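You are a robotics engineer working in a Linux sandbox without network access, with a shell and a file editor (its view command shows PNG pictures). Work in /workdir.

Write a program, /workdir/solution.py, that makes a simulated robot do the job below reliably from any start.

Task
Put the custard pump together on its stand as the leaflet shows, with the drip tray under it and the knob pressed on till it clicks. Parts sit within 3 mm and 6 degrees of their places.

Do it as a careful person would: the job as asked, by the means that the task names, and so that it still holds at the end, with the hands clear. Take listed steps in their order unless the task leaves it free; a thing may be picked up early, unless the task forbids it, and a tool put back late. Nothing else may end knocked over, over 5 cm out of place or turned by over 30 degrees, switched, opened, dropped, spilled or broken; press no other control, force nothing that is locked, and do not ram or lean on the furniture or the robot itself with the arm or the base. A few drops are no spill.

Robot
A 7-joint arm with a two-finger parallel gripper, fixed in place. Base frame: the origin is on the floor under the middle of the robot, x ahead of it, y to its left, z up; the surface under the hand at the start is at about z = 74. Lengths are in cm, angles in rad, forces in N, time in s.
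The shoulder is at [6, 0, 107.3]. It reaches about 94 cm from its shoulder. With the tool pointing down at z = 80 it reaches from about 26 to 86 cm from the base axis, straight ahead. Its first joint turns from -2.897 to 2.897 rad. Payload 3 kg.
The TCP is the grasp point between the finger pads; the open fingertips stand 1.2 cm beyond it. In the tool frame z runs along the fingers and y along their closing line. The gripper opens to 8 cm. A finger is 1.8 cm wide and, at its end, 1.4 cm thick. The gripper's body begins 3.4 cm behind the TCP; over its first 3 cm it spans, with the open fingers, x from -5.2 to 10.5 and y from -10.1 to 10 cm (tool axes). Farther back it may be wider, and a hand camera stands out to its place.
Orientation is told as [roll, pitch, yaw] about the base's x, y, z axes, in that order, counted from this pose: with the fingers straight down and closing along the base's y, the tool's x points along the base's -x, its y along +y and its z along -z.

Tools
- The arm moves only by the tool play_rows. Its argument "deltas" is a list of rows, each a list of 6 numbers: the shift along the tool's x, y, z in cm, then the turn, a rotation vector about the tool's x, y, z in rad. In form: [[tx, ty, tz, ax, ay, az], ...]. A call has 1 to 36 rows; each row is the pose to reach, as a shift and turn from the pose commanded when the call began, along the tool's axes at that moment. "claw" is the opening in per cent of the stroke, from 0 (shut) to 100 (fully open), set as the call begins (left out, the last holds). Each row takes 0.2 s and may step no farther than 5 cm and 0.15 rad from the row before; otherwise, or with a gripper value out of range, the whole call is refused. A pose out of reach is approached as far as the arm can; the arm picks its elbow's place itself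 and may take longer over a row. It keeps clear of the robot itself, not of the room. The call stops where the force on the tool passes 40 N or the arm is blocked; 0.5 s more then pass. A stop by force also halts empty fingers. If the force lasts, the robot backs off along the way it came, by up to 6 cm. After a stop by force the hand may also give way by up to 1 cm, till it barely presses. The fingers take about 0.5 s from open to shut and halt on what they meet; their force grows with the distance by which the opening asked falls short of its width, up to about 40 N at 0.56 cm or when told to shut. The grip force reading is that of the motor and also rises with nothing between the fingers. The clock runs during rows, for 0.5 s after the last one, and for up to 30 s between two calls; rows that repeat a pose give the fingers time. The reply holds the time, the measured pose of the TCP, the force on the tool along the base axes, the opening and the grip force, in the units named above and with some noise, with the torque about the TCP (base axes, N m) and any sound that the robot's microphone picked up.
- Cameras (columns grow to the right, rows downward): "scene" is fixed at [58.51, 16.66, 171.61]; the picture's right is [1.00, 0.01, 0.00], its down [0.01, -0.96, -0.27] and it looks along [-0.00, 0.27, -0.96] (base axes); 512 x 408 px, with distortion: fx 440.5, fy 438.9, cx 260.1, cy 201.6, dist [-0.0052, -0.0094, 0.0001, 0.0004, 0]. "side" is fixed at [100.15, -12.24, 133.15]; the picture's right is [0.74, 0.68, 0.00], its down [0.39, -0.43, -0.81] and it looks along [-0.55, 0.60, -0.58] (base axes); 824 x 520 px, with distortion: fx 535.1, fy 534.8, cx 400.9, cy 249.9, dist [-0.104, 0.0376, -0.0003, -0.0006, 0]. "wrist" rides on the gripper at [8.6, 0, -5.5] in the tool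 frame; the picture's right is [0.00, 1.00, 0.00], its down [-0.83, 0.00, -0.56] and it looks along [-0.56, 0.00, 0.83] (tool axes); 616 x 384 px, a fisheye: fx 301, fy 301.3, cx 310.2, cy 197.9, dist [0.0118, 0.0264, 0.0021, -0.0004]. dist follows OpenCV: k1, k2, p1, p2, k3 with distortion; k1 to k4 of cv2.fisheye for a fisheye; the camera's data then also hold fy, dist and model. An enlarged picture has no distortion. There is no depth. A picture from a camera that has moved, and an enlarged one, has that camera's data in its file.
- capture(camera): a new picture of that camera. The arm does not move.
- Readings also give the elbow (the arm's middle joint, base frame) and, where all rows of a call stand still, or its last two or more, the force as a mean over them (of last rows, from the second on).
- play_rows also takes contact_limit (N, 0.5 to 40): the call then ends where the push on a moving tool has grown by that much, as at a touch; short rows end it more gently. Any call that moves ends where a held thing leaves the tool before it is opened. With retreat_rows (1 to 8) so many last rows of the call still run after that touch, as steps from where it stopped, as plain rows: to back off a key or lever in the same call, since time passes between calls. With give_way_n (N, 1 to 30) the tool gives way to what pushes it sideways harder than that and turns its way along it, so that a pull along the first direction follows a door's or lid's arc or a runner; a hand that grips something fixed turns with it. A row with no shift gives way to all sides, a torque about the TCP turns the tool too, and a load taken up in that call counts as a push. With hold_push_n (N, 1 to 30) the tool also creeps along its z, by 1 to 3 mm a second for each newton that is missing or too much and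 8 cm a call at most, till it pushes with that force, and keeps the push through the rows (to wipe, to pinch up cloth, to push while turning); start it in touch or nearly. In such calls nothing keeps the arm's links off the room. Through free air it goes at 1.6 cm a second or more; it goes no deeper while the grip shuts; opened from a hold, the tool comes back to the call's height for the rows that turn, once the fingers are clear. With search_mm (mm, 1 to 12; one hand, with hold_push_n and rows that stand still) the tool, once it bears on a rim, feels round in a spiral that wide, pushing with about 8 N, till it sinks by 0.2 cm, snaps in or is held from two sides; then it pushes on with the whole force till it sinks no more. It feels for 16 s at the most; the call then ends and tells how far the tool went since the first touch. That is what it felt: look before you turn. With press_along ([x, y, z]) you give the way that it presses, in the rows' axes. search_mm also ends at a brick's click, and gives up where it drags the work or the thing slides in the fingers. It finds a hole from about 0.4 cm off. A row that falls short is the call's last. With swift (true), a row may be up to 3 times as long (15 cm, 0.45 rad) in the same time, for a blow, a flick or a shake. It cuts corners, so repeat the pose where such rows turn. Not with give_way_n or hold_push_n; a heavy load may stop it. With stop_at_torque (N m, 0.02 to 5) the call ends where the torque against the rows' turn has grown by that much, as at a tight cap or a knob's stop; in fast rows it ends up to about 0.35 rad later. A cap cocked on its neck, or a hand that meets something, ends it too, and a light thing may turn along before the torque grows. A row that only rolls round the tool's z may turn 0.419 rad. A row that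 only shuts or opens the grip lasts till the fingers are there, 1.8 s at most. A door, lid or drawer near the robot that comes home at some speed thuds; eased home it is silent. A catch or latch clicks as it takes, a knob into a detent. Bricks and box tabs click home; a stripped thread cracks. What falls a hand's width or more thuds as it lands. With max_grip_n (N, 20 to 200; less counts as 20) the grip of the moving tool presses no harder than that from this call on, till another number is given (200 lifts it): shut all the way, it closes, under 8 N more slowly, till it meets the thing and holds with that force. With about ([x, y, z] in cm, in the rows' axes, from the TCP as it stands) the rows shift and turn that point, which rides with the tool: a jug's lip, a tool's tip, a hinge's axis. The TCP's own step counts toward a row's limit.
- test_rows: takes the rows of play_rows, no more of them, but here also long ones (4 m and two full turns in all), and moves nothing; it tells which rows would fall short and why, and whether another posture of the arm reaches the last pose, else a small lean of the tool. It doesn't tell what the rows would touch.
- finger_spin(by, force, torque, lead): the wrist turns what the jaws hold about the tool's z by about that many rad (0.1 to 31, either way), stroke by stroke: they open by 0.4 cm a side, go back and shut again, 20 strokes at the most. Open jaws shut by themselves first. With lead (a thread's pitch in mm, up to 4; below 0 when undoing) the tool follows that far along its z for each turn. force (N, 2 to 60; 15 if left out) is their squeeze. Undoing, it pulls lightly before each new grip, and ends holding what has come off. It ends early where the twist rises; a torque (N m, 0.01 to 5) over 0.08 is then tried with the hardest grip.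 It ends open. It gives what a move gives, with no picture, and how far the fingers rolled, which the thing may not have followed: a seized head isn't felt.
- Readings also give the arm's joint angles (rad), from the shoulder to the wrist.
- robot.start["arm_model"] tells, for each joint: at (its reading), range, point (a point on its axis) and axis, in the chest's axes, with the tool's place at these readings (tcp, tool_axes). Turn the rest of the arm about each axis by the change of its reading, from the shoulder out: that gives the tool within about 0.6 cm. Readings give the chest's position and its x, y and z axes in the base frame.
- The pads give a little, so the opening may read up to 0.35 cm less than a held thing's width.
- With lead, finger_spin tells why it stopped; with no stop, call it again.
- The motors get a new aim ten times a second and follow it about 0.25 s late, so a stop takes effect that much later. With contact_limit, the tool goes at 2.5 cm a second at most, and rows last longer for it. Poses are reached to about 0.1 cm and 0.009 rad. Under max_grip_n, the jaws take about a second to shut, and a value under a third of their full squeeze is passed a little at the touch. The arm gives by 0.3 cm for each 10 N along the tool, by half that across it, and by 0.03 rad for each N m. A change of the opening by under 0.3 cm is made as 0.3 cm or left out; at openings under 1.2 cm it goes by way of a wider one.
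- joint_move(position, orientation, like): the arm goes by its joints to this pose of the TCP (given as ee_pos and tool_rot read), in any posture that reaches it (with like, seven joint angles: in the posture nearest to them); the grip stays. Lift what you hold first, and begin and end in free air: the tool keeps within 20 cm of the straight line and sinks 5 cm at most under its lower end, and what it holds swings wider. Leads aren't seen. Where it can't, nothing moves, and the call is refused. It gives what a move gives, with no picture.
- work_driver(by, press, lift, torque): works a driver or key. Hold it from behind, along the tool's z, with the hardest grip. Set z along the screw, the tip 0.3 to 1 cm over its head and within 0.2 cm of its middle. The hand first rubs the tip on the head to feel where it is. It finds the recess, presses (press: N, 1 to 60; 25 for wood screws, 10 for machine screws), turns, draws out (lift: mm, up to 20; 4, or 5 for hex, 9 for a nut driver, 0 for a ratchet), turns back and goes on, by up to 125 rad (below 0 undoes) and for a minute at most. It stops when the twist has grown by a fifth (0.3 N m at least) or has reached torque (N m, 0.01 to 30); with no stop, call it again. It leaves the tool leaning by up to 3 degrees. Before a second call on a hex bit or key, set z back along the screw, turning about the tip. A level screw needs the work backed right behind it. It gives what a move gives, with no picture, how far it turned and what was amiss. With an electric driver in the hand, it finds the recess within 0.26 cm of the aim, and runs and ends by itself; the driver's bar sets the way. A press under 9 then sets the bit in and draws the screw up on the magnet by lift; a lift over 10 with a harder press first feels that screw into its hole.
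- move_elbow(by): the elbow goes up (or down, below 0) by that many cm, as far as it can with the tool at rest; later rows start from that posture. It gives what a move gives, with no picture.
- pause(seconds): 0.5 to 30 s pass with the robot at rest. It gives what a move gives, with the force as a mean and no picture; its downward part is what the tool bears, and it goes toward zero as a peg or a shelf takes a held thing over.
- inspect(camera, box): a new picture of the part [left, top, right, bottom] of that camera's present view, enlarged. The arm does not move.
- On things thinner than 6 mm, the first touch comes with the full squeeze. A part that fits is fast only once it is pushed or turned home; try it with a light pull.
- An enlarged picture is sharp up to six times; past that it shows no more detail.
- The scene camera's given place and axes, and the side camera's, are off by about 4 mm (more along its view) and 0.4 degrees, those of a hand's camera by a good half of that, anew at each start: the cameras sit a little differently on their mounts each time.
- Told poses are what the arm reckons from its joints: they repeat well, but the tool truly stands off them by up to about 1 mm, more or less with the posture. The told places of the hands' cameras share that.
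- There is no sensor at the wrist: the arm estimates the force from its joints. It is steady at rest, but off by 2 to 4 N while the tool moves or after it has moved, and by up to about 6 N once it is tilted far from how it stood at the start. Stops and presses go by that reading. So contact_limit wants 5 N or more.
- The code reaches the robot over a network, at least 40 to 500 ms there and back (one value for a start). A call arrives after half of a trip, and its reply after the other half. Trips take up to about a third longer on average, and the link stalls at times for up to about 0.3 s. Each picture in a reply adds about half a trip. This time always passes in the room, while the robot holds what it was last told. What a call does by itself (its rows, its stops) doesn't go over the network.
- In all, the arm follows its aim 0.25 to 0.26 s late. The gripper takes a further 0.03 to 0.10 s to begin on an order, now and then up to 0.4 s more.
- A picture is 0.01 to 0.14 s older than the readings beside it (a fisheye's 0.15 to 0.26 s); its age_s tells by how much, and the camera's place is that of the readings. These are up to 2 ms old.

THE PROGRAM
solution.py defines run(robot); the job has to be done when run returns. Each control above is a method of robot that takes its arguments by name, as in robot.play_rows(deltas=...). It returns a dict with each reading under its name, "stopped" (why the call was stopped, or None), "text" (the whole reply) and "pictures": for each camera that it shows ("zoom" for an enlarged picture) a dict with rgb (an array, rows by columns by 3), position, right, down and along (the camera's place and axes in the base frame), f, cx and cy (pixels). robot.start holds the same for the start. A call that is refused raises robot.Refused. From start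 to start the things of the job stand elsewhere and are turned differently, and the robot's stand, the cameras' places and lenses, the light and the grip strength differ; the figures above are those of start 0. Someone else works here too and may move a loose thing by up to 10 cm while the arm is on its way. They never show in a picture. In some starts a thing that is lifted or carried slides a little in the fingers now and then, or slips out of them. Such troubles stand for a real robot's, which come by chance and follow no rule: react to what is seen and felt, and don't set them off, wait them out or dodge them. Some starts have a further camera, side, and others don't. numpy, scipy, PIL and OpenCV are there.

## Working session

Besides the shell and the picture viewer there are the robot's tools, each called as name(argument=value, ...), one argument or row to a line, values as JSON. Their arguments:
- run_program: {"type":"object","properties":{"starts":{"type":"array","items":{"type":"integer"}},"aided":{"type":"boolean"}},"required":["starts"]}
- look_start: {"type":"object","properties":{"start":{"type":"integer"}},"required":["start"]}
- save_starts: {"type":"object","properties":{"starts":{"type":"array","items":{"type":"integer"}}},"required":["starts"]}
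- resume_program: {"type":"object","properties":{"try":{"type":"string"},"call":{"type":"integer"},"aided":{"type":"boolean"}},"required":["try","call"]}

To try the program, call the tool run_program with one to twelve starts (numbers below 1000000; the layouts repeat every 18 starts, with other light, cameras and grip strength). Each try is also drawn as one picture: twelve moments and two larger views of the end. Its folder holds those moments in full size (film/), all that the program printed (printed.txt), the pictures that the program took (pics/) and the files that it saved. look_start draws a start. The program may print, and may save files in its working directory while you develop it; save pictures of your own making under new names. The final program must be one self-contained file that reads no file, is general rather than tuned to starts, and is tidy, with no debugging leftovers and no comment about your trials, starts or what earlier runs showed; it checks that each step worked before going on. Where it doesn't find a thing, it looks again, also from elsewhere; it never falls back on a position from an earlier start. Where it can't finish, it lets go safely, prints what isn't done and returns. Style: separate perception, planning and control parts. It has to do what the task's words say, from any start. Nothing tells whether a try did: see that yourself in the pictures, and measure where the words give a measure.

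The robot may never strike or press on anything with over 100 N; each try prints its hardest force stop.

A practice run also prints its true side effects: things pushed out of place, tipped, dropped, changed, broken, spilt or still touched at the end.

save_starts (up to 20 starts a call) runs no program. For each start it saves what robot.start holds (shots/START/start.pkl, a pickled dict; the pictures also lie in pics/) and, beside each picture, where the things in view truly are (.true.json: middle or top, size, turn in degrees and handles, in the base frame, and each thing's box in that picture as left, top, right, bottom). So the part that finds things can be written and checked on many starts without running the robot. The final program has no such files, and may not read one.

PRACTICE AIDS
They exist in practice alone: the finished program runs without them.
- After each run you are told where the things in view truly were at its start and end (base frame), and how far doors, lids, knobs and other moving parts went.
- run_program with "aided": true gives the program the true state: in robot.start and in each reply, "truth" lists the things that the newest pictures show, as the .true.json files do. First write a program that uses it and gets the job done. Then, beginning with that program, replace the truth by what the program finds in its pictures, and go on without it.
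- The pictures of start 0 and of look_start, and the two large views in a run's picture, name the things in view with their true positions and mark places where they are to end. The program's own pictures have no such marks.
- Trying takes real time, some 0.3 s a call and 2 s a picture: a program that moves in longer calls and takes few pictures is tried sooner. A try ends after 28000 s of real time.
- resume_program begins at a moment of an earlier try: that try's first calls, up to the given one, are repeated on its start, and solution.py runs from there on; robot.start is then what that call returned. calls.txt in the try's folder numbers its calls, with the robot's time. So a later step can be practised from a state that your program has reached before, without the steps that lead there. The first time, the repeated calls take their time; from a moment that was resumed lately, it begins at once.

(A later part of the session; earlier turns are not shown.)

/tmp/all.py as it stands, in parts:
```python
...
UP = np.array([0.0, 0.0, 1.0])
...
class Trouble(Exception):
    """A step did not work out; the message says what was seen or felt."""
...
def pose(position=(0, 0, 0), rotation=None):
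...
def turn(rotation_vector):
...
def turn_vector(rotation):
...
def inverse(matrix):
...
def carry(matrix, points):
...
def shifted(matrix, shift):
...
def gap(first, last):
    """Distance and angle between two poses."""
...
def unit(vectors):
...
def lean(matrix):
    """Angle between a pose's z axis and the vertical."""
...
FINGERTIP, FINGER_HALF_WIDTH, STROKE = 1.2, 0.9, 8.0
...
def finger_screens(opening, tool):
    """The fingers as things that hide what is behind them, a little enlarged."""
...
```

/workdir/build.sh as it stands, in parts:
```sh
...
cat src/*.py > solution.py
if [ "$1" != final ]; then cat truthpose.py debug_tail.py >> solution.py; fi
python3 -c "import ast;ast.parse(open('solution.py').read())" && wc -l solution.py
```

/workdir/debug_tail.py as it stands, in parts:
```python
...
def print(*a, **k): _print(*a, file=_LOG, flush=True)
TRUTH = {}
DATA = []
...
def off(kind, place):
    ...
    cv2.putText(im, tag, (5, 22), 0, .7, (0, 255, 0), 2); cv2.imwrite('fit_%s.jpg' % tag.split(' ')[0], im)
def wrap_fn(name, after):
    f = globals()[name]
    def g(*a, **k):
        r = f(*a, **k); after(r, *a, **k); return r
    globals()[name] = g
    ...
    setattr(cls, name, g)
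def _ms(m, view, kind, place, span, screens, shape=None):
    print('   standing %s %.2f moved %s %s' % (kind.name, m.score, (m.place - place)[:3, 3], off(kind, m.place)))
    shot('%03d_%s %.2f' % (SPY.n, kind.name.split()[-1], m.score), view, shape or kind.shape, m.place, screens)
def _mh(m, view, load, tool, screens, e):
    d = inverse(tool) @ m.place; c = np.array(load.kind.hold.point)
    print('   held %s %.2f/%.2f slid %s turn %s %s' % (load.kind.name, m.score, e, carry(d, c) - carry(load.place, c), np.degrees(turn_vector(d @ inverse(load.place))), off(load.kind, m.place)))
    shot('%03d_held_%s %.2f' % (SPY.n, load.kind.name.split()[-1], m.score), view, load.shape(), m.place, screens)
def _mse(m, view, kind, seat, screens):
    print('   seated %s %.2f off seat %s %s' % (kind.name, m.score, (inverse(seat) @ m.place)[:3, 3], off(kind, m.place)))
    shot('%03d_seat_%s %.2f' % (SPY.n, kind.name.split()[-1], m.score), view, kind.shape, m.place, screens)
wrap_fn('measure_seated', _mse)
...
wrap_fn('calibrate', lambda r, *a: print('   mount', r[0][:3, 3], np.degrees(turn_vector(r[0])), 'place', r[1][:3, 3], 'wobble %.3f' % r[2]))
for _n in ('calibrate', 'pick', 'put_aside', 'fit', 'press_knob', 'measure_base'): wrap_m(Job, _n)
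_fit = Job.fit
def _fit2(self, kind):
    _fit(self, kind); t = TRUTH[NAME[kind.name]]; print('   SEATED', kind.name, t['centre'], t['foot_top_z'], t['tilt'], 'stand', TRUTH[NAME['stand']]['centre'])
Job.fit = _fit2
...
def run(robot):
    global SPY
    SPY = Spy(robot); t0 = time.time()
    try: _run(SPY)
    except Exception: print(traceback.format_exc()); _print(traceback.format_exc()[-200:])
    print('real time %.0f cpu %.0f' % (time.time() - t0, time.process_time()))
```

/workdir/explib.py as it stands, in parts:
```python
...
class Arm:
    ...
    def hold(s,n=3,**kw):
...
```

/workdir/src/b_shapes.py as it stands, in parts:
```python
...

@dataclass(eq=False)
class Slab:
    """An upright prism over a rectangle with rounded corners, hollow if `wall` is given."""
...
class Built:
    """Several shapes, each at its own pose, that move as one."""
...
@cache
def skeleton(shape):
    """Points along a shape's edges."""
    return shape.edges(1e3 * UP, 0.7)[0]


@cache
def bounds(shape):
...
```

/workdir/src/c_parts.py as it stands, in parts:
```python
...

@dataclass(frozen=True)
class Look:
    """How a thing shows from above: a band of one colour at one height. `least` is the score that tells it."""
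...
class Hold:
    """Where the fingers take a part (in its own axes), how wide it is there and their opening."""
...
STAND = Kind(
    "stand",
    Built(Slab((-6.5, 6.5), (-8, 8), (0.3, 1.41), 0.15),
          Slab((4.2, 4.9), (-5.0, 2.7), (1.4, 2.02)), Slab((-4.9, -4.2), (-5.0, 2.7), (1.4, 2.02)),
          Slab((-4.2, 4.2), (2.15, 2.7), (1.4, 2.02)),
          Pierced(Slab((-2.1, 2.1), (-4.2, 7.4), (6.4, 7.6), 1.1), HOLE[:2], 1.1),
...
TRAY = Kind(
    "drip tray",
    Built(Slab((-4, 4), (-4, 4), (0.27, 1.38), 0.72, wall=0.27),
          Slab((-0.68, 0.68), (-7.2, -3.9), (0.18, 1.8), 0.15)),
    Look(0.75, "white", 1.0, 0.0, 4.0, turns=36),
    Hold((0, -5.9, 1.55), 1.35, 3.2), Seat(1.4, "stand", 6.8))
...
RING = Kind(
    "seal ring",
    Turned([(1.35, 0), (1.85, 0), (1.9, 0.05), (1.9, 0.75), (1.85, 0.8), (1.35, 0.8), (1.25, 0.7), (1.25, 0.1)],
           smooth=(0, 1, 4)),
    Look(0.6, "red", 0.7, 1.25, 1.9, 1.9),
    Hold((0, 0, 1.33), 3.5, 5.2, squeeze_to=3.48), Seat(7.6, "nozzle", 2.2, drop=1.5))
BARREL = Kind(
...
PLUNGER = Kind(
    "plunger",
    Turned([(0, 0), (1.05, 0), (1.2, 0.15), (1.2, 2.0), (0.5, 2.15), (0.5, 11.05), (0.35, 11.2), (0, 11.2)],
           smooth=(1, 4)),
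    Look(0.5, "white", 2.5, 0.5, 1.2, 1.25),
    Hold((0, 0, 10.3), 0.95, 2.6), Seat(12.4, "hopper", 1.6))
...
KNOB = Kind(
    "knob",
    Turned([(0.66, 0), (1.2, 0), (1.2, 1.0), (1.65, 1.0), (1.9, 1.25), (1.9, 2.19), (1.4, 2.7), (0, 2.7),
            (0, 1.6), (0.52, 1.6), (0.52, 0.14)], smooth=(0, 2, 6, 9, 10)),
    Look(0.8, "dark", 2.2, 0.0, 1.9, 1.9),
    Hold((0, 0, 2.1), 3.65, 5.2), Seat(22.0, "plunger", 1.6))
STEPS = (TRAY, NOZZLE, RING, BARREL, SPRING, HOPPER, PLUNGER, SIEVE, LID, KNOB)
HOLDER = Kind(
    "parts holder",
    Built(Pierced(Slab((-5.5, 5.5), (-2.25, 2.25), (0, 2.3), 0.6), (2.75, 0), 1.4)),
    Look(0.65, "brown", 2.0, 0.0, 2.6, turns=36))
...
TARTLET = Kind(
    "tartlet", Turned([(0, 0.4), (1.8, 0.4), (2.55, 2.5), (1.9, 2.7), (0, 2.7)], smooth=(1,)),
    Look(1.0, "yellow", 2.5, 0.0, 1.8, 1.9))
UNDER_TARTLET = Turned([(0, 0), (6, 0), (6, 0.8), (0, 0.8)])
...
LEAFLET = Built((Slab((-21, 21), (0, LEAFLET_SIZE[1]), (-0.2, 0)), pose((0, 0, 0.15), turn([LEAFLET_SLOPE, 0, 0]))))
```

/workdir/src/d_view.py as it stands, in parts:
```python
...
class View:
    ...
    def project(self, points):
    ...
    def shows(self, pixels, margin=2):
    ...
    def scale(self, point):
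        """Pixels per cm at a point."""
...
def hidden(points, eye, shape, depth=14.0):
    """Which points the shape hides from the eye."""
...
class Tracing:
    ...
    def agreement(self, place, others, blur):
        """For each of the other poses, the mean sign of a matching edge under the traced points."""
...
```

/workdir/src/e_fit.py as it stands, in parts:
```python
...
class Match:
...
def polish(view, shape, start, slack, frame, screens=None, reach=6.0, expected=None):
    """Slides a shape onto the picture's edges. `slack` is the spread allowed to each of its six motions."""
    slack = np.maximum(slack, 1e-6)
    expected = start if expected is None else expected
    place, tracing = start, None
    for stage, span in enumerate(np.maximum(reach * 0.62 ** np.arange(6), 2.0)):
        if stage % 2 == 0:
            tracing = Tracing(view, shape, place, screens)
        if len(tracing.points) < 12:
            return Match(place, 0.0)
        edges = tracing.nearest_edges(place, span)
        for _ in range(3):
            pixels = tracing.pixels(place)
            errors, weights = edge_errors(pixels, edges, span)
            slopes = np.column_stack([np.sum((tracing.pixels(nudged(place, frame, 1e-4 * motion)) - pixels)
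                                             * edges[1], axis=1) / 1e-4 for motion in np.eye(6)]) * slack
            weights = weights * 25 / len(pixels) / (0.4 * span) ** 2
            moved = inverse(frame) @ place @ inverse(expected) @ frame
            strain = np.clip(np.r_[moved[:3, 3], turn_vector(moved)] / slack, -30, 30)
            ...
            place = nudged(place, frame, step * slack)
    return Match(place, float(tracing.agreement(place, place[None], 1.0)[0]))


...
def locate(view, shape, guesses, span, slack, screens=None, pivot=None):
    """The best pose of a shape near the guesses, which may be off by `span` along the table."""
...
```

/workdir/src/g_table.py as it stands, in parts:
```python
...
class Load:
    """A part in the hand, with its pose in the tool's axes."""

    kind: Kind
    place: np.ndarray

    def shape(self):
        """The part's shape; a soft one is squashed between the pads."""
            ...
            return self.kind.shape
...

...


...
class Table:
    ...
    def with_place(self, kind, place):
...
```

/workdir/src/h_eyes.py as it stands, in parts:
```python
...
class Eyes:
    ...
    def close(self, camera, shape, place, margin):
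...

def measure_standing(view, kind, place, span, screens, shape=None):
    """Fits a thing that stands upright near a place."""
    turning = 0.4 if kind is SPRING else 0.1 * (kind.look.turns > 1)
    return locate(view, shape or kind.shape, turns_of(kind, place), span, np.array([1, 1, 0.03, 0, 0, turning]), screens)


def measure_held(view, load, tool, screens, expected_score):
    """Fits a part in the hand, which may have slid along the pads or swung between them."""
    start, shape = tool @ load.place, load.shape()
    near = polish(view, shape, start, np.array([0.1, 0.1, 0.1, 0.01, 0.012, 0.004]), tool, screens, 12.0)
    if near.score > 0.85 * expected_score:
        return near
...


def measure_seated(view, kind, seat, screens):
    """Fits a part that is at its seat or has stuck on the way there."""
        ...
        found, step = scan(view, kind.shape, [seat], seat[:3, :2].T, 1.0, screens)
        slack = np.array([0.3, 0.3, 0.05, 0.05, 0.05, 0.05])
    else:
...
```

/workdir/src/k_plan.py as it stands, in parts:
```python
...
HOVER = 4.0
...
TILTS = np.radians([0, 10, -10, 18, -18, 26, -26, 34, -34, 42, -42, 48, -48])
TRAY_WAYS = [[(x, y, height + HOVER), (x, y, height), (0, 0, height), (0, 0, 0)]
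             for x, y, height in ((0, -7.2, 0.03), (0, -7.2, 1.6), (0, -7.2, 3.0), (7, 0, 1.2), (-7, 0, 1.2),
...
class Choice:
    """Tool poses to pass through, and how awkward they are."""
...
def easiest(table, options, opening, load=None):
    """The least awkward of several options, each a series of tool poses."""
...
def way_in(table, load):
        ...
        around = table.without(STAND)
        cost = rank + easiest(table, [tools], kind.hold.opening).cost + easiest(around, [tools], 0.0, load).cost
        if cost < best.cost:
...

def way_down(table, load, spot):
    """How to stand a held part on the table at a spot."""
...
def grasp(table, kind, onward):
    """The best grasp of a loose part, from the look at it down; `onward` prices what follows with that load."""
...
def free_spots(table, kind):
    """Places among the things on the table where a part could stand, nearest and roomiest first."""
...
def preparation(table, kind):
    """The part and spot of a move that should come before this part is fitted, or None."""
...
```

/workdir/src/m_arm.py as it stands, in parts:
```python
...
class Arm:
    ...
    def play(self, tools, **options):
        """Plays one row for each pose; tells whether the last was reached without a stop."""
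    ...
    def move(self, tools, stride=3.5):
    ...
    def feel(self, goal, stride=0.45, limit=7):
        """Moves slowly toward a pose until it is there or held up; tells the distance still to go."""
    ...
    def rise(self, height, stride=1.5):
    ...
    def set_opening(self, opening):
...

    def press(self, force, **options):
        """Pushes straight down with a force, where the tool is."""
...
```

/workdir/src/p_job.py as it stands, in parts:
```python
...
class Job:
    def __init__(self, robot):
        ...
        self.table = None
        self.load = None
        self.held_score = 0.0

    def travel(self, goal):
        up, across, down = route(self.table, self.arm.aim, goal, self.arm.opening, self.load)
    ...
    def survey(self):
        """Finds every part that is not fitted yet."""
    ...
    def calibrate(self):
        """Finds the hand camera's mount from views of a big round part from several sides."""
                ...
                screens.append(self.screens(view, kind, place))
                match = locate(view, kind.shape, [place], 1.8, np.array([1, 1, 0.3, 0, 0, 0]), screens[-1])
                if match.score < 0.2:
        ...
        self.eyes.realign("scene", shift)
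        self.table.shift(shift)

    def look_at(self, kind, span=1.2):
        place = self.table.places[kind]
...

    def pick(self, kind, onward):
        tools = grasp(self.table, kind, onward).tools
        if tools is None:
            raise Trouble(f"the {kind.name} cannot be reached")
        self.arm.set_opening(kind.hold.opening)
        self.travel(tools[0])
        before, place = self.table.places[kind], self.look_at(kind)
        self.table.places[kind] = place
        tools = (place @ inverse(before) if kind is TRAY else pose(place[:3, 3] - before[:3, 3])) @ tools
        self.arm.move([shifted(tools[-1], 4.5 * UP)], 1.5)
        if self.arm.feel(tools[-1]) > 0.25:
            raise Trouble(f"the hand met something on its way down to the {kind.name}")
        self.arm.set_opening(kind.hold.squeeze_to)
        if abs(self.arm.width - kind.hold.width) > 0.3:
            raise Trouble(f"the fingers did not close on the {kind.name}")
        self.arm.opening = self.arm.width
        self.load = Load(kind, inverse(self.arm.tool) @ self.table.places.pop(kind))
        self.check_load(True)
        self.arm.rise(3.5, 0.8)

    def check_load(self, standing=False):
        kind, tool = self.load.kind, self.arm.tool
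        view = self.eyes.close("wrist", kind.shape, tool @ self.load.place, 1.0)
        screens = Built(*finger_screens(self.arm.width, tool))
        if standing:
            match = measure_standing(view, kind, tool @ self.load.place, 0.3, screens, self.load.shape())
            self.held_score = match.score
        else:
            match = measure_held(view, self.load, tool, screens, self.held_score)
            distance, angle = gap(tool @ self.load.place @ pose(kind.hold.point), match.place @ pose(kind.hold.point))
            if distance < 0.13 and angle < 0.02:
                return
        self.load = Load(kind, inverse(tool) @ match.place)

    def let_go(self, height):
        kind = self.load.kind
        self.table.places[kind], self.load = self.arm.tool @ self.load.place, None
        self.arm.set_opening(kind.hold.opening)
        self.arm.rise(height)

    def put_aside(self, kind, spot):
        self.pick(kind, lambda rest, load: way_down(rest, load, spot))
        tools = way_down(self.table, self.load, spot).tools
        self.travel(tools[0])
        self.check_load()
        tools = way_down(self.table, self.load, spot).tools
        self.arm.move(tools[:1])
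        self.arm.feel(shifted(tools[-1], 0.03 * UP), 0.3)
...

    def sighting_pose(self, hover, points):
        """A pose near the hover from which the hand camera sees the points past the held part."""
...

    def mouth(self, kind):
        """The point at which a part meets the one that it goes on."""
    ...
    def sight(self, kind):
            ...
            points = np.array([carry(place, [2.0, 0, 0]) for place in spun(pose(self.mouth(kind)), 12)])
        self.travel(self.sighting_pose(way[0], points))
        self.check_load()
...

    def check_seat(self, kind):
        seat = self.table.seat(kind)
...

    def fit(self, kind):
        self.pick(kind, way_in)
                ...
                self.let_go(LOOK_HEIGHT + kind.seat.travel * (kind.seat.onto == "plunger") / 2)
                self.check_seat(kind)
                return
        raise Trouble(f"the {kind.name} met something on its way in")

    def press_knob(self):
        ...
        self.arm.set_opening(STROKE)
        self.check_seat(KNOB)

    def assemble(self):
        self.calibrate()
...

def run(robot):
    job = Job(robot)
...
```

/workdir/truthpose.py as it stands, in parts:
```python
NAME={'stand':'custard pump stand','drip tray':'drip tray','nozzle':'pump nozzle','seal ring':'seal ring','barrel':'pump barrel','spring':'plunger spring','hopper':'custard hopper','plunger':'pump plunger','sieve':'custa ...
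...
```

View /tmp/a.png

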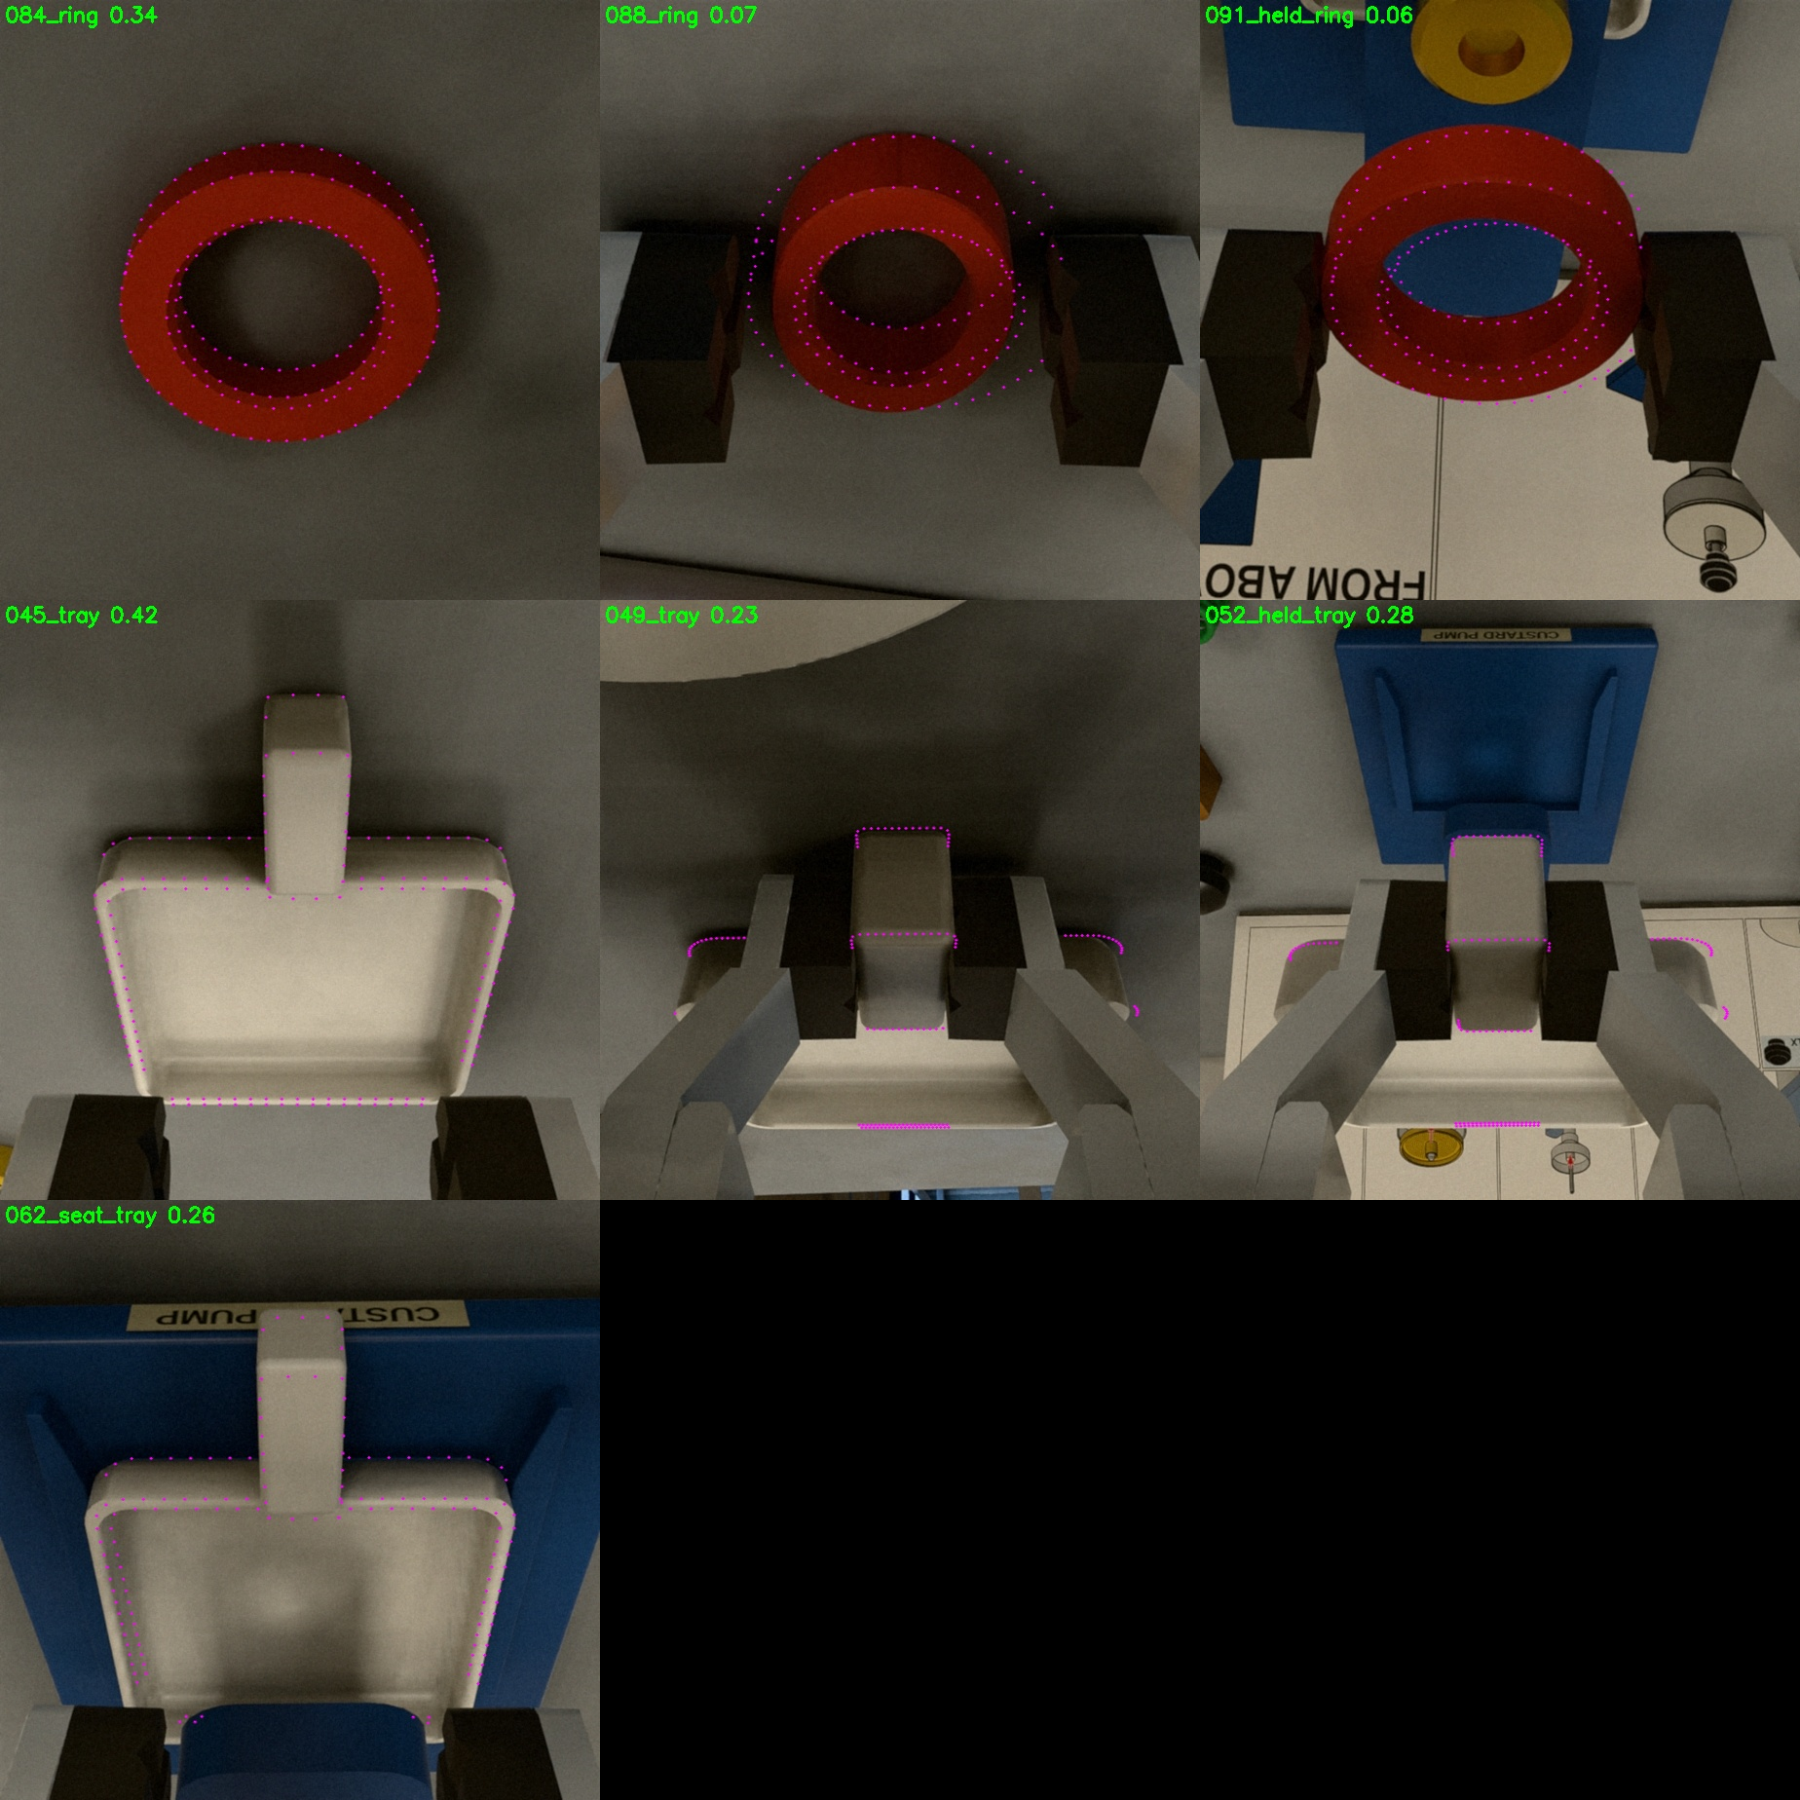

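```bash
cd /workdir && python3 - <<'E'
p='src/c_parts.py'; s=open(p).read()
s=s.replace('''wall=0.27),
''','''wall=0.27), Floor((-3.9, 3.9), (-3.9, 3.9), (0.05, 0.35), 0.72),
''')
s=s.replace("Hold((0, 0, 1.33), 3.5, 5.2, squeeze_to=3.48)","Hold((0, 0, 1.33), 3.6, 5.2, squeeze_to=3.6)")
open(p,'w').write(s)
p='src/b_shapes.py'; s=open(p).read()
s=s.replace('''@dataclass(eq=False)
class Pierced:''','''class Floor(Slab):
    """A slab that hides things but has no edges of its own."""

    def edges(self, eye, spacing):
        return np.zeros((2, 0, 3))


@dataclass(eq=False)
class Pierced:''')
s=s.replace("\n\n\n\n@cache\ndef skeleton","\n\n\n@cache\ndef skeleton")
open(p,'w').write(s)

p='src/g_table.py'; s=open(p).read()
s=s.replace('''    """A part in the hand, with its pose in the tool's axes."""

    kind: Kind
    place: np.ndarray
''','''    """A part in the hand, with its pose in the tool's axes and how the hand camera last saw it there."""

    kind: Kind
    place: np.ndarray
    seen: Match = None
''')
open(p,'w').write(s)

p='src/h_eyes.py'; s=open(p).read()
s=s.replace('''def measure_held(view, load, tool, screens, expected_score):''','''def measure_held(view, load, tool, screens):''')
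s=s.replace('''    start, shape = tool @ load.place, load.shape()''','''    start, shape = tool @ (load.place if load.seen is None else load.seen.place), load.shape()''')
s=s.replace('''    if near.score > 0.85 * expected_score:''','''    if load.seen is None or near.score > 0.85 * load.seen.score:''')
s=s.replace("slack = np.array([0.3, 0.3, 0.05, 0.05, 0.05, 0.05])","slack = np.array([0.3, 0.3, 0.3, 0.06, 0.06, 0.05])")
s=s.replace("def measure_standing(view, kind, place, span, screens, shape=None):","def measure_standing(view, kind, place, span, screens):")
s=s.replace("locate(view, shape or kind.shape,","locate(view, kind.shape,")
open(p,'w').write(s)

p='src/e_fit.py'; s=open(p).read()
s=s.replace("    return Match(place, float(tracing.agreement(place, place[None], 1.0)[0]))","    blur = np.clip(view.scale(place[:3, 3]) / 40, 1.0, 2.0)\n    return Match(place, float(tracing.agreement(place, place[None], blur)[0]))")
open(p,'w').write(s)

p='src/k_plan.py'; s=open(p).read()
i=s.index('TRAY_WAYS ='); j=s.index('@dataclass\nclass Choice')
s=s[:i]+'''TRAY_WAYS = [[(0, -7.6, HOVER), (0, -7.6, 0.03), (0, 0.08, 0.03)]] + [
    [(x, y, height + HOVER), (x, y, height), (0, -0.7, height), (0, -0.7, 0.03), (0, 0.08, 0.03)]
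    for x, y, height in ((0, -7.2, 1.6), (0, -7.2, 3.0), (7, -0.7, 1.2), (-7, -0.7, 1.2), (7, -0.7, 3.0), (-7, -0.7, 3.0))]


'''+s[j:]
s=s.replace("cost = rank + easiest(table, [tools]","cost = 5 * (rank > 0) + rank / 2 + easiest(table, [tools]")
s=s.replace('''def way_down(''','''def sighting_pose(table, load, opening, hover, lens_at, points):
    """A pose near the hover from which the hand camera sees the points past the held part."""
    back = -unit(hover[:3, 0] * [1, 1, 0])
    best = Choice(np.inf, hover)
    shifts = [away * back + aside * np.cross(UP, back) + lift * UP for away, aside, lift in
              itertools.product((0, 2, 4, 6, 8, 11, 15), (0, 5, -5, 10, -10, 15, -15), (0, 2.5, 5, 9, 13))]
    for shift in sorted(shifts, key=np.linalg.norm):
        tool, cost = shifted(hover, shift), 0.3 * np.linalg.norm(shift)
        if cost >= best.cost:
            break
        lens = lens_at(tool)
        screens = Built((load.kind.shape, tool @ load.place), *finger_screens(opening, tool))
        cost += 30 * np.mean(hidden(points, lens.eye, screens, 25.0) | ~lens.shows(lens.project(points), 8))
        if cost < best.cost and np.isfinite(easiest(table, [[tool]], opening, load).cost):
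            best = Choice(cost, tool)
    return best.tools


def way_down(''')
open(p,'w').write(s)

p='src/p_job.py'; s=open(p).read()
s=s.replace("        self.held_score = 0.0\n","")
i=s.index('    def pick(self'); j=s.index('    def let_go(')
s=s[:i]+'''    def pick(self, kind, onward):
        tools = grasp(self.table, kind, onward).tools
        if tools is None:
            raise Trouble(f"the {kind.name} cannot be reached")
        self.arm.set_opening(kind.hold.opening)
        self.travel(tools[0])
        before, place = self.table.places[kind], self.look_at(kind)
        self.table.places[kind] = place
        grip = (place @ inverse(before) if kind is TRAY else pose(place[:3, 3] - before[:3, 3])) @ tools[-1]
        self.arm.move([shifted(grip, 4.5 * UP)], 1.5)
        if self.arm.feel(grip) > 0.25:
            raise Trouble(f"the hand met something on its way down to the {kind.name}")
        self.arm.grip(kind.hold.squeeze_to)
        if abs(self.arm.width - kind.hold.width) > 0.3:
            raise Trouble(f"the fingers did not close on the {kind.name}")
        missed = inverse(self.arm.tool) @ grip
        missed = pose(missed[:3, 3] * [1, 0, 1], turn(turn_vector(missed) * [0, 1, 0]))
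        self.load = Load(kind, missed @ inverse(grip) @ self.table.places.pop(kind))
        self.check_load()
        self.arm.rise(3.5, 0.8)

    def holding(self):
        return self.load is not None and self.arm.width > max(0.5 * self.load.kind.hold.width, 0.12) - 0.05

    def check_load(self):
        """Makes sure that the part is in the hand, and notes where if it has slid."""
        load, tool = self.load, self.arm.tool
        if not self.holding():
            raise Trouble(f"the {load.kind.name} has slipped out of the fingers")
        view = self.eyes.close("wrist", load.kind.shape, tool @ load.place, 1.5)
        match = measure_held(view, load, tool, Built(*finger_screens(self.arm.width, tool)))
        seen = Match(inverse(tool) @ match.place, match.score)
        if load.seen is None:
            load.seen = seen
        elif seen.score < 0.45 * load.seen.score:
            raise Trouble(f"the {load.kind.name} is not in the fingers as it was")
        elif np.any(np.greater(gap(load.seen.place, seen.place), (0.15, 0.025))):
            load.place, load.seen = seen.place, seen

'''+s[j:]
i=s.index('    def sighting_pose('); j=s.index('    def mouth(')
s=s[:i]+s[j:]
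s=s.replace("self.travel(self.sighting_pose(way[0], points))","self.travel(sighting_pose(self.table, self.load, self.arm.opening, way[0],\n                                  lambda tool: self.eyes.lens(\"wrist\", tool), points))")
i=s.index('    def check_seat('); j=s.index('    def fit(')
s=s[:i]+'''    def seated(self, kind):
        """Looks whether a part is home, and notes where it is."""
        seat = self.table.seat(kind)
        view = self.eyes.close("wrist", kind.shape, seat, 1.5)
        match = measure_seated(view, kind, seat, self.screens(view, kind, seat))
        distance, angle = np.linalg.norm((match.place - seat)[:3, 3]), lean(match.place)
        home = match.score > 0.15 and distance < 0.3 and angle < (0.16 if kind is PLUNGER else 0.06)
        self.table.places[kind] = seat if home and kind is not PLUNGER else match.place
        return home

    def tamp(self, kind, opening):
        """Pushes a part that has stuck down to its seat with the fingertips, on both sides of what it slides on."""
        above, rotation = self.arm.aim, self.arm.aim[:3, :3]
        top = carry(self.table.seat(kind), kind.shape.height * UP)
        goal = pose(top + (0.05 + FINGER_HALF_WIDTH * abs(rotation[2, 0])) * UP, rotation) @ pose(-FINGERTIP * UP)
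        self.arm.set_opening(opening)
        self.arm.move([shifted(goal, (kind.seat.travel + 1.5) * UP)], 1.0)
        self.arm.feel(goal, 0.3)
        self.arm.move([shifted(goal, (kind.seat.travel + 1.5) * UP), above], 1.5)
        self.arm.set_opening(kind.hold.opening)

'''+s[j:]
s=s.replace('''                self.check_seat(kind)
                return
''','''                home = self.seated(kind)
                if kind is RING and not home:
                    self.tamp(kind, 2.7)
                    home = self.seated(kind)
                self.table.fitted.append(kind)
                return
''')
s=s.replace("        self.check_seat(KNOB)\n","        self.seated(KNOB)\n")
s=s.replace('''        self.table.places[kind], self.load = self.arm.tool @ self.load.place, None
''','''        self.table.places[kind], self.load = self.arm.tool @ self.load.place, None
''')
i=s.index('    def assemble(self):'); j=s.index('def run(')
s=s[:i]+'''    def recover(self):
        """Stands a held part on the table, takes the hand clear and looks where everything is."""
        if self.holding():
            kind = self.load.kind
            table = self.table.with_place(kind, self.arm.tool @ self.load.place)
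            spots = [spot for spot in free_spots(table, kind) if way_down(self.table, self.load, spot).tools is not None]
            self.put_down(spots[0])
        else:
            self.load = None
            self.arm.set_opening(max(self.arm.opening, self.arm.width + 1))
            self.arm.rise(5)
        self.survey()

    def advance(self):
        """Takes the next step."""
        missing = [kind.name for kind in STEPS if kind not in self.table.places]
        if missing:
            raise Trouble(f"the {missing[0]} is not to be seen")
        if not self.calibrated:
            self.calibrate()
        elif (move := preparation(self.table, STEPS[len(self.table.fitted)])) is not None:
            self.put_aside(*move)
        else:
            self.fit(STEPS[len(self.table.fitted)])

    def assemble(self):
        troubles = 0
        while len(self.table.fitted) < len(STEPS):
            try:
                self.advance()
            except Trouble as trouble:
                troubles += 1
                if troubles > 3:
                    raise
                print(f"Looking again: {trouble}.")
                self.recover()
        self.press_knob()


'''+s[j:]
s=s.replace('''        self.pick(kind, lambda rest, load: way_down(rest, load, spot))
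''','''        self.pick(kind, lambda rest, load: way_down(rest, load, spot))
        self.put_down(spot)

    def put_down(self, spot):
        kind = self.load.kind
''')
s=s.replace("        self.load = None\n\n    def travel","        self.load = None\n        self.calibrated = False\n\n    def travel")
s=s.replace("        self.table.shift(shift)\n","        self.table.shift(shift)\n        self.calibrated = True\n")
open(p,'w').write(s)

p='src/m_arm.py'; s=open(p).read()
s=s.replace('''    def press(self''','''    def grip(self, opening):
        """Shuts the fingers; a soft part, which is not squeezed fully, gets time to spring back."""
        self.play([self.aim] * (6 if opening else 1), claw=100 * opening / STROKE)
        self.opening = self.width

    def press(self''')
open(p,'w').write(s)

p='debug_tail.py'; s=open(p).read()
s=s.replace("def _ms(m, view, kind, place, span, screens, shape=None):","def _ms(m, view, kind, place, span, screens):\n    rec('standing', view, kind, screens, place=place, span=span, out=m.place, score=m.score)").replace("view, shape or kind.shape, m.place","view, kind.shape, m.place")
s=s.replace("def _mh(m, view, load, tool, screens, e):","def _mh(m, view, load, tool, screens):\n    e = load.seen.score if load.seen else 0; ref = load.seen.place if load.seen else load.place\n    rec('held', view, load.kind, screens, place=load.place, ref=ref, e=e, tool=tool, out=m.place, score=m.score)")
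s=s.replace("carry(d, c) - carry(load.place, c), np.degrees(turn_vector(d @ inverse(load.place))), off(load.kind, m.place)))","(d - ref)[:3, 3], np.degrees(turn_vector(d @ inverse(ref))), off(load.kind, m.place)), 'nom', off(load.kind, tool @ load.place).split('tilt')[0])")
s=s.replace("def _mse(m, view, kind, seat, screens):","def _mse(m, view, kind, seat, screens):\n    rec('seated', view, kind, screens, place=seat, out=m.place, score=m.score)")
s=s.replace("def wrap_fn(","""def rec(fn, view, kind, screens, **k):
    names = {x.shape: x.name for x in (STAND, HOLDER, TARTLET) + STEPS}; names[LEAFLET] = 'leaflet'; names[UNDER_TARTLET] = 'under'
    scr = [(names.get(s) or (s.x, s.y, s.z), p) for s, p in screens.members] if screens else None
    DATA.append(dict(fn=fn, n=SPY.n, f=view.focal[0], mid=view.middle, mount=inverse(view.told) @ view.camera, kind=kind.name, screens=scr, truth=TRUTH.get(NAME.get(kind.name)), **k))
    pickle.dump(DATA, open('fits.pkl', 'wb'))
def wrap_fn(""")
s=s.replace("'measure_base'):","'recover', 'tamp'):")
s=s.replace("t = TRUTH[NAME[kind.name]]; print('   SEATED', kind.name, t['centre'], t['foot_top_z'], t['tilt'], 'stand', TRUTH[NAME['stand']]['centre'])","t = TRUTH.get(NAME[kind.name])\n    if t: print('   SEATED', kind.name, t['centre'], t['foot_top_z'], t['tilt'], 'stand', TRUTH[NAME['stand']]['centre'])")
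s=s.replace("_print(traceback.format_exc()[-200:])","_print(traceback.format_exc().strip().split('\\n')[-1])")
open(p,'w').write(s)
E
./build.sh; python3 test_plan.py 0 6 2>&1 | tail -30
```

```text
1918 solution.py
Traceback (most recent call last):
  File "/workdir/test_plan.py", line 13, in <module>
    try: r=route(t.without(k),within_reach([g.tools[0]])[0],w.tools[0],k.hold.opening,ld); z='%d'%r[:,2,3].max()
                                                                                                  ~^^^^^^^
TypeError: list indices must be integers or slices, not tuple
```

run_program(
  starts=[0,6],
  aided=true,
)

```text
start 0: the program ran to its end; ended at 786 s after 417 calls; force stops 0; side effects: cp knob is still touched; picture: runs/014_start0/film.png
truly, at the start (base frame, cm): custard pump stand middle [51.3, 35.2, 77.8], turned -54.0 degrees; drip tray middle [66.1, 18.0, 74.9], turned 47.0 degrees; pump nozzle middle [60.6, 48.2, 76.4], turned 175.0 degrees; seal ring middle [60.5, 12.2, 74.4], turned 54.0 degrees; pump barrel middle [76.7, 24.2, 76.6], turned 83.0 degrees; plunger spring middle [40.9, 28.0, 75.3], turned 61.0 degrees; custard hopper middle [49.0, 58.6, 77.6], turned -26.0 degrees; pump plunger middle [74.7, 34.2, 80.1], turned -45.0 degrees; custard sieve middle [29.8, 57.0, 75.0], turned -117.0 degrees; hopper lid middle [38.0, 44.7, 75.3], turned -53.0 degrees; plunger knob middle [68.8, 26.8, 75.3], turned -26.0 degrees; pump parts holder middle [72.7, 36.1, 75.1], turned -45.0 degrees
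truly, at the end (base frame, cm): custard pump stand middle [51.3, 35.2, 77.8], turned -54.0 degrees; drip tray middle [48.4, 33.2, 76.7], turned -53.0 degrees; pump nozzle middle [49.7, 34.1, 81.4], turned -150.0 degrees; seal ring middle [49.7, 34.1, 82.0], turned 66.0 degrees; pump barrel middle [49.7, 34.1, 85.0], turned 68.0 degrees; plunger spring middle [49.7, 34.2, 85.1], turned 51.0 degrees; custard hopper middle [49.7, 34.2, 89.8], turned -39.0 degrees; pump plunger middle [49.7, 34.1, 92.0], turned -30.0 degrees; custard sieve middle [49.7, 34.2, 91.9], turned -130.0 degrees; hopper lid middle [49.7, 34.1, 94.1], turned -113.0 degrees; plunger knob middle [49.7, 34.1, 102.9], turned 34.0 degrees; pump parts holder middle [72.7, 36.1, 75.1], turned -45.0 degrees
<run_path>.Trouble: the knob met something on its way in

start 6: the program ran to its end; ended at 332 s after 188 calls; force stops 0; side effects: none; picture: runs/014_start6/film.png
truly, at the start (base frame, cm): custard pump stand middle [59.9, 39.1, 77.8], turned -49.0 degrees; drip tray middle [35.7, 36.1, 74.9], turned 35.0 degrees; pump nozzle middle [44.4, 43.4, 76.4], turned 71.0 degrees; seal ring middle [65.9, 8.2, 74.4], turned 20.0 degrees; pump barrel middle [63.3, 15.4, 76.6], turned 105.0 degrees; plunger spring middle [60.2, 23.9, 75.3], turned 18.0 degrees; custard hopper middle [48.0, 59.8, 77.6], turned 134.0 degrees; pump plunger middle [75.7, 22.8, 80.1], turned -42.0 degrees; custard sieve middle [36.5, 54.3, 75.0], turned 45.0 degrees; hopper lid middle [46.3, 25.5, 75.3], turned -17.0 degrees; plunger knob middle [79.2, 32.4, 75.3], turned -14.0 degrees; tartlet middle [73.8, -1.8, 75.5], turned 135.0 degrees; tartlet middle [79.8, 4.1, 75.5], turned -175.0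 degrees
truly, at the end (base frame, cm): 
<run_path>.Trouble: the arm stopped on its way (stopped in row 7: the held thing left the tool; the commanded pose is now the measured one)
```

```bash
cd /workdir && ./L 014 0 | grep -v "play_" | sed -n '1,90p' | cut -c1-140
```

```text
SURVEY (after #3)
   standing plunger 0.03 moved [ 0.2  -0.23  0.  ] err [-3.26  3.59  0.  ] tilt 0.0/0
   standing plunger 0.40 moved [ 0.01 -0.04 -0.  ] err [ 0.48 -0.07 -0.  ] tilt 0.0/0
CALIBRATE  (after #16)
   mount [0.2  0.16 0.18] [-0.23  0.01  0.04] place [29.82 56.97 74.02] wobble 0.020
PUT_ASIDE drip tray (after #39)
PICK drip tray (after #39)
   standing drip tray 0.55 moved [ 0.1  -0.05 -0.02] err [ 0.02 -0.01 -0.  ] tilt 0.0/0 yaw -0.5
   held drip tray 0.51/0.00 slid [ 0.01 -0.05  0.01] turn [ 0.36 -0.02 -0.24] err [ 0.02  0.01 -0.01] tilt 0.0/0 yaw -0.1 nom err [ 0.06  0.
   held drip tray 0.46/0.51 slid [ 0.   -0.    0.02] turn [-0.06 -0.12 -0.07] err [-0.01 -0.03 -0.07] tilt 0.6/1 yaw -0.1 nom err [ 0.03 -0.
   standing drip tray 0.52 moved [-0.01 -0.   -0.04] err [0.01 0.   0.05] tilt 0.4/0 yaw -0.2
FIT drip tray (after #56)
PICK drip tray (after #56)
   standing drip tray 0.47 moved [-0.04 -0.01 -0.03] err [-0.03 -0.    0.03] tilt 0.4/0 yaw -0.2
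   held drip tray 0.40/0.00 slid [-0.11 -0.03  0.07] turn [ 0.32 -0.16  0.01] err [-0.    0.11 -0.02] tilt 0.6/0 yaw -0.2 nom err [-0.04 -0.
   held drip tray 0.38/0.40 slid [-0.03 -0.08  0.04] turn [1.74 0.1  0.59] err [ 0.1   0.04 -0.04] tilt 1.9/1 yaw -0.8 nom err [-0.06 -0.01 
   standing stand 0.38 moved [ 0.09  0.04 -0.  ] err [0.05 0.12 0.02] tilt 0.0/0 yaw -0.1
   seated drip tray 0.31 off seat [ 0.01  0.21 -0.  ] err [ 0.21  0.11 -0.39] tilt 0.2/4 yaw -0.7
   SEATED drip tray [48.4, 33.2, 76.7] [75.5, 77.9] 4 stand [51.3, 35.2, 77.8]
FIT nozzle (after #77)
PICK nozzle (after #77)
   standing nozzle 0.45 moved [ 0.03 -0.02 -0.02] err [-0.02  0.06  0.  ] tilt 0.0/0
   held nozzle 0.39/0.00 slid [-0.02  0.01 -0.03] turn [ 0.17 -0.06  0.  ] err [-0.   -0.02  0.03] tilt 0.1/0 nom err [-0.02 -0.04  0.  ] 
   held nozzle 0.42/0.39 slid [-0.01 -0.01 -0.  ] turn [0.12 0.05 0.  ] err [-0.03 -0.01  0.06] tilt 0.4/1 nom err [-0.04 -0.04  0.04] 
   standing stand 0.36 moved [-0.01 -0.08 -0.01] err [0.04 0.03 0.01] tilt 0.0/0 yaw -0.1
   seated nozzle 0.50 off seat [ 0.04 -0.02  0.02] err [-0.04  0.03  0.03] tilt 0.2/0
   SEATED nozzle [49.8, 34.0, 81.4] [79.0, 83.8] 0 stand [51.3, 35.2, 77.8]
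FIT seal ring (after #97)
PICK seal ring (after #97)
   standing seal ring 0.52 moved [ 0.06 -0.07 -0.  ] err [-0.04  0.    0.02] tilt 0.0/0
   held seal ring 0.45/0.00 slid [ 0.1  -0.02 -0.11] turn [-0.31  0.46 -0.01] err [-0.09  0.01  0.13] tilt 0.5/0 nom err [0.   0.05 0.02] 
   held seal ring 0.39/0.45 slid [ 0.03  0.01 -0.01] turn [-0.05  0.   -0.  ] err [-0.16 -0.09  0.12] tilt 0.5/0 nom err [-0.06 -0.02  0.  ]
   standing nozzle 0.51 moved [ 0.05 -0.03  0.02] err [-0.03  0.03  0.03] tilt 0.0/0
   seated seal ring 0.52 off seat [-0.02 -0.04  0.06] err [-0.06 -0.01  0.07] tilt 0.2/0
   SEATED seal ring [49.8, 34.0, 82.0] [81.6, 82.4] 0 stand [51.3, 35.2, 77.8]
FIT barrel (after #116)
PICK barrel (after #116)
   standing barrel 0.46 moved [ 0.07 -0.04 -0.02] err [0.01 0.07 0.  ] tilt 0.0/0
   held barrel 0.41/0.00 slid [ 0.    0.02 -0.02] turn [-0.38  0.12 -0.  ] err [0.03 0.01 0.02] tilt 0.1/0 nom err [0.02 0.   0.  ] 
   held barrel 0.47/0.41 slid [-0.02 -0.03 -0.02] turn [ 0.08 -0.12  0.  ] err [ 0.07 -0.01  0.07] tilt 0.1/0 nom err [ 0.03 -0.    0.02] 
   standing nozzle 0.49 moved [ 0.02 -0.01  0.01] err [-0.01  0.02  0.04] tilt 0.0/0
   seated barrel 0.49 off seat [-0.03  0.04  0.01] err [0.06 0.06 0.02] tilt 0.1/0
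   SEATED barrel [49.7, 34.0, 85.0] [82.4, 87.6] 0 stand [51.3, 35.2, 77.8]
FIT spring (after #137)
PICK spring (after #137)
   standing spring 0.29 moved [ 0.36 -0.2   0.  ] err [0.06 0.02 0.02] tilt 0.0/0
   held spring 0.32/0.00 slid [ 0.03 -0.01 -0.05] turn [0.04 0.08 0.  ] err [0.08 0.06 0.07] tilt 0.1/0 nom err [0.09 0.08 0.02] 
   held spring 0.28/0.32 slid [ 0.08 -0.01 -0.06] turn [-0.08  0.3   0.  ] err [-0.03 -0.05  0.17] tilt 0.6/0 nom err [0.05 0.03 0.06] 
   standing barrel 0.51 moved [-0.01  0.02  0.01] err [0.07 0.04 0.02] tilt 0.0/0
   seated spring 0.12 off seat [ 0.02 -0.01  1.61] err [ 0.09 -0.18  1.62] tilt 0.2/0
   SEATED spring [49.7, 34.2, 85.1] [83.8, 86.4] 0 stand [51.3, 35.2, 77.8]
FIT hopper (after #156)
PICK hopper (after #156)
   standing hopper 0.46 moved [ 0.04 -0.01 -0.02] err [-0.03 -0.03 -0.  ] tilt 0.0/0
   held hopper 0.42/0.00 slid [-0.04  0.04  0.02] turn [-0.21  0.21 -0.03] err [ 0.   -0.07 -0.02] tilt 0.2/0 nom err [-0.   -0.13  0.01] 
   held hopper 0.43/0.42 slid [-0.02  0.06  0.03] turn [-0.19 -0.01 -0.01] err [-0.03 -0.03 -0.03] tilt 0.7/1 nom err [-0.02 -0.14  0.02] 
   standing barrel 0.53 moved [-0.06  0.03  0.  ] err [ 0.02 -0.03  0.02] tilt 0.0/0
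   seated hopper 0.42 off seat [0.01 0.06 0.18] err [ 0.04 -0.07 -0.01] tilt 0.2/0
   SEATED hopper [49.7, 34.2, 89.8] [86.2, 93.4] 0 stand [51.3, 35.2, 77.8]
FIT plunger (after #176)
PICK plunger (after #176)
   standing plunger 0.38 moved [ 0.1  -0.03  0.01] err [-0.02 -0.01  0.03] tilt 0.0/0
   held plunger 0.37/0.00 slid [ 0.05 -0.04  0.01] turn [ 0.11  0.09 -0.  ] err [-0.05 -0.04  0.03] tilt 0.1/0 nom err [-0.03 -0.    0.03] 
   held plunger 0.43/0.37 slid [-0.02  0.05 -0.03] turn [-0.07 -0.09  0.  ] err [-0.03 -0.    0.05] tilt 0.2/0 nom err [-0.    0.01  0.02] 
   standing hopper 0.35 moved [0.01 0.11 0.03] err [ 0.02 -0.02 -0.16] tilt 0.0/0
   seated plunger 0.47 off seat [-0.01 -0.01  0.01] err [ 0.02 -0.03  0.02] tilt 0.1/0
   SEATED plunger [49.7, 34.2, 92.0] [86.4, 97.6] 0 stand [51.3, 35.2, 77.8]
FIT sieve (after #197)
PICK sieve (after #197)
   standing sieve 0.47 moved [ 0.03  0.01 -0.01] err [ 0.04 -0.02  0.07] tilt 0.0/0
   held sieve 0.45/0.00 slid [ 0.01 -0.03 -0.  ] turn [ 0.33 -0.01 -0.  ] err [-0.    0.05 -0.03] tilt 0.1/0 nom err [-0.02  0.07 -0.03] 
   held sieve 0.39/0.45 slid [-0.02  0.01  0.02] turn [-0.01 -0.03  0.  ] err [ 0.05  0.05 -0.  ] tilt 0.1/0 nom err [0.04 0.05 0.01] 
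   seated sieve 0.34 off seat [-0.    0.07 -0.01] err [ 0.04  0.03 -0.15] tilt 0.6/1
   SEATED sieve [49.7, 34.2, 91.9] [90.8, 93.0] 1 stand [51.3, 35.2, 77.8]
FIT lid (after #216)
PICK lid (after #216)
   standing lid 0.50 moved [ 0.05 -0.02  0.01] err [ 0.03 -0.03  0.03] tilt 0.0/0
   held lid 0.47/0.00 slid [ 0.02 -0.03 -0.03] turn [ 0.93  0.22 -0.  ] err [-0.03  0.04  0.06] tilt 0.5/1 nom err [-0.05  0.05  0.03] 
   held lid 0.35/0.47 slid [-0.01 -0.02 -0.02] turn [ 0.33  0.06 -0.  ] err [-0.    0.04 -0.01] tilt 0.9/1 nom err [-0.02  0.06 -0.06] 
   seated lid 0.43 off seat [ 0.04 -0.04  0.21] err [0.04 0.03 0.02] tilt 0.0/0
   SEATED lid [49.7, 34.1, 94.1] [92.8, 95.4] 0 stand [51.3, 35.2, 77.8]
FIT knob (after #236)
PICK knob (after #236)
   standing knob 0.46 moved [ 0.09 -0.06  0.  ] err [0.04 0.04 0.08] tilt 0.0/0
   held knob 0.35/0.00 slid [-0.04  0.    0.06] turn [-0.07 -0.11 -0.  ] err [ 0.08 -0.02 -0.09] tilt 0.1/0 nom err [ 0.05 -0.02 -0.02] 
   held knob 0.43/0.35 slid [ 0.01 -0.04 -0.06] turn [ 0.06 -0.21  0.  ] err [ 0.01 -0.03  0.02] tilt 0.4/0 nom err [-0.04 -0.03  0.02] 
   held knob 0.43/0.35 slid [ 0.02 -0.01 -0.07] turn [ 0.06 -0.17  0.  ] err [0.01 0.02 0.04] tilt 0.5/0 nom err [-0.01  0.01  0.03] 
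   held knob 0.43/0.35 slid [ 0.01 -0.03 -0.05] turn [ 0.09 -0.17  0.  ] err [ 0.02  0.01 -0.02] tilt 0.2/0 nom err [-0.02  0.01 -0.  ] 
TROUBLE in fit the knob met something on its way in
Looking again: the knob met something on its way in.
```

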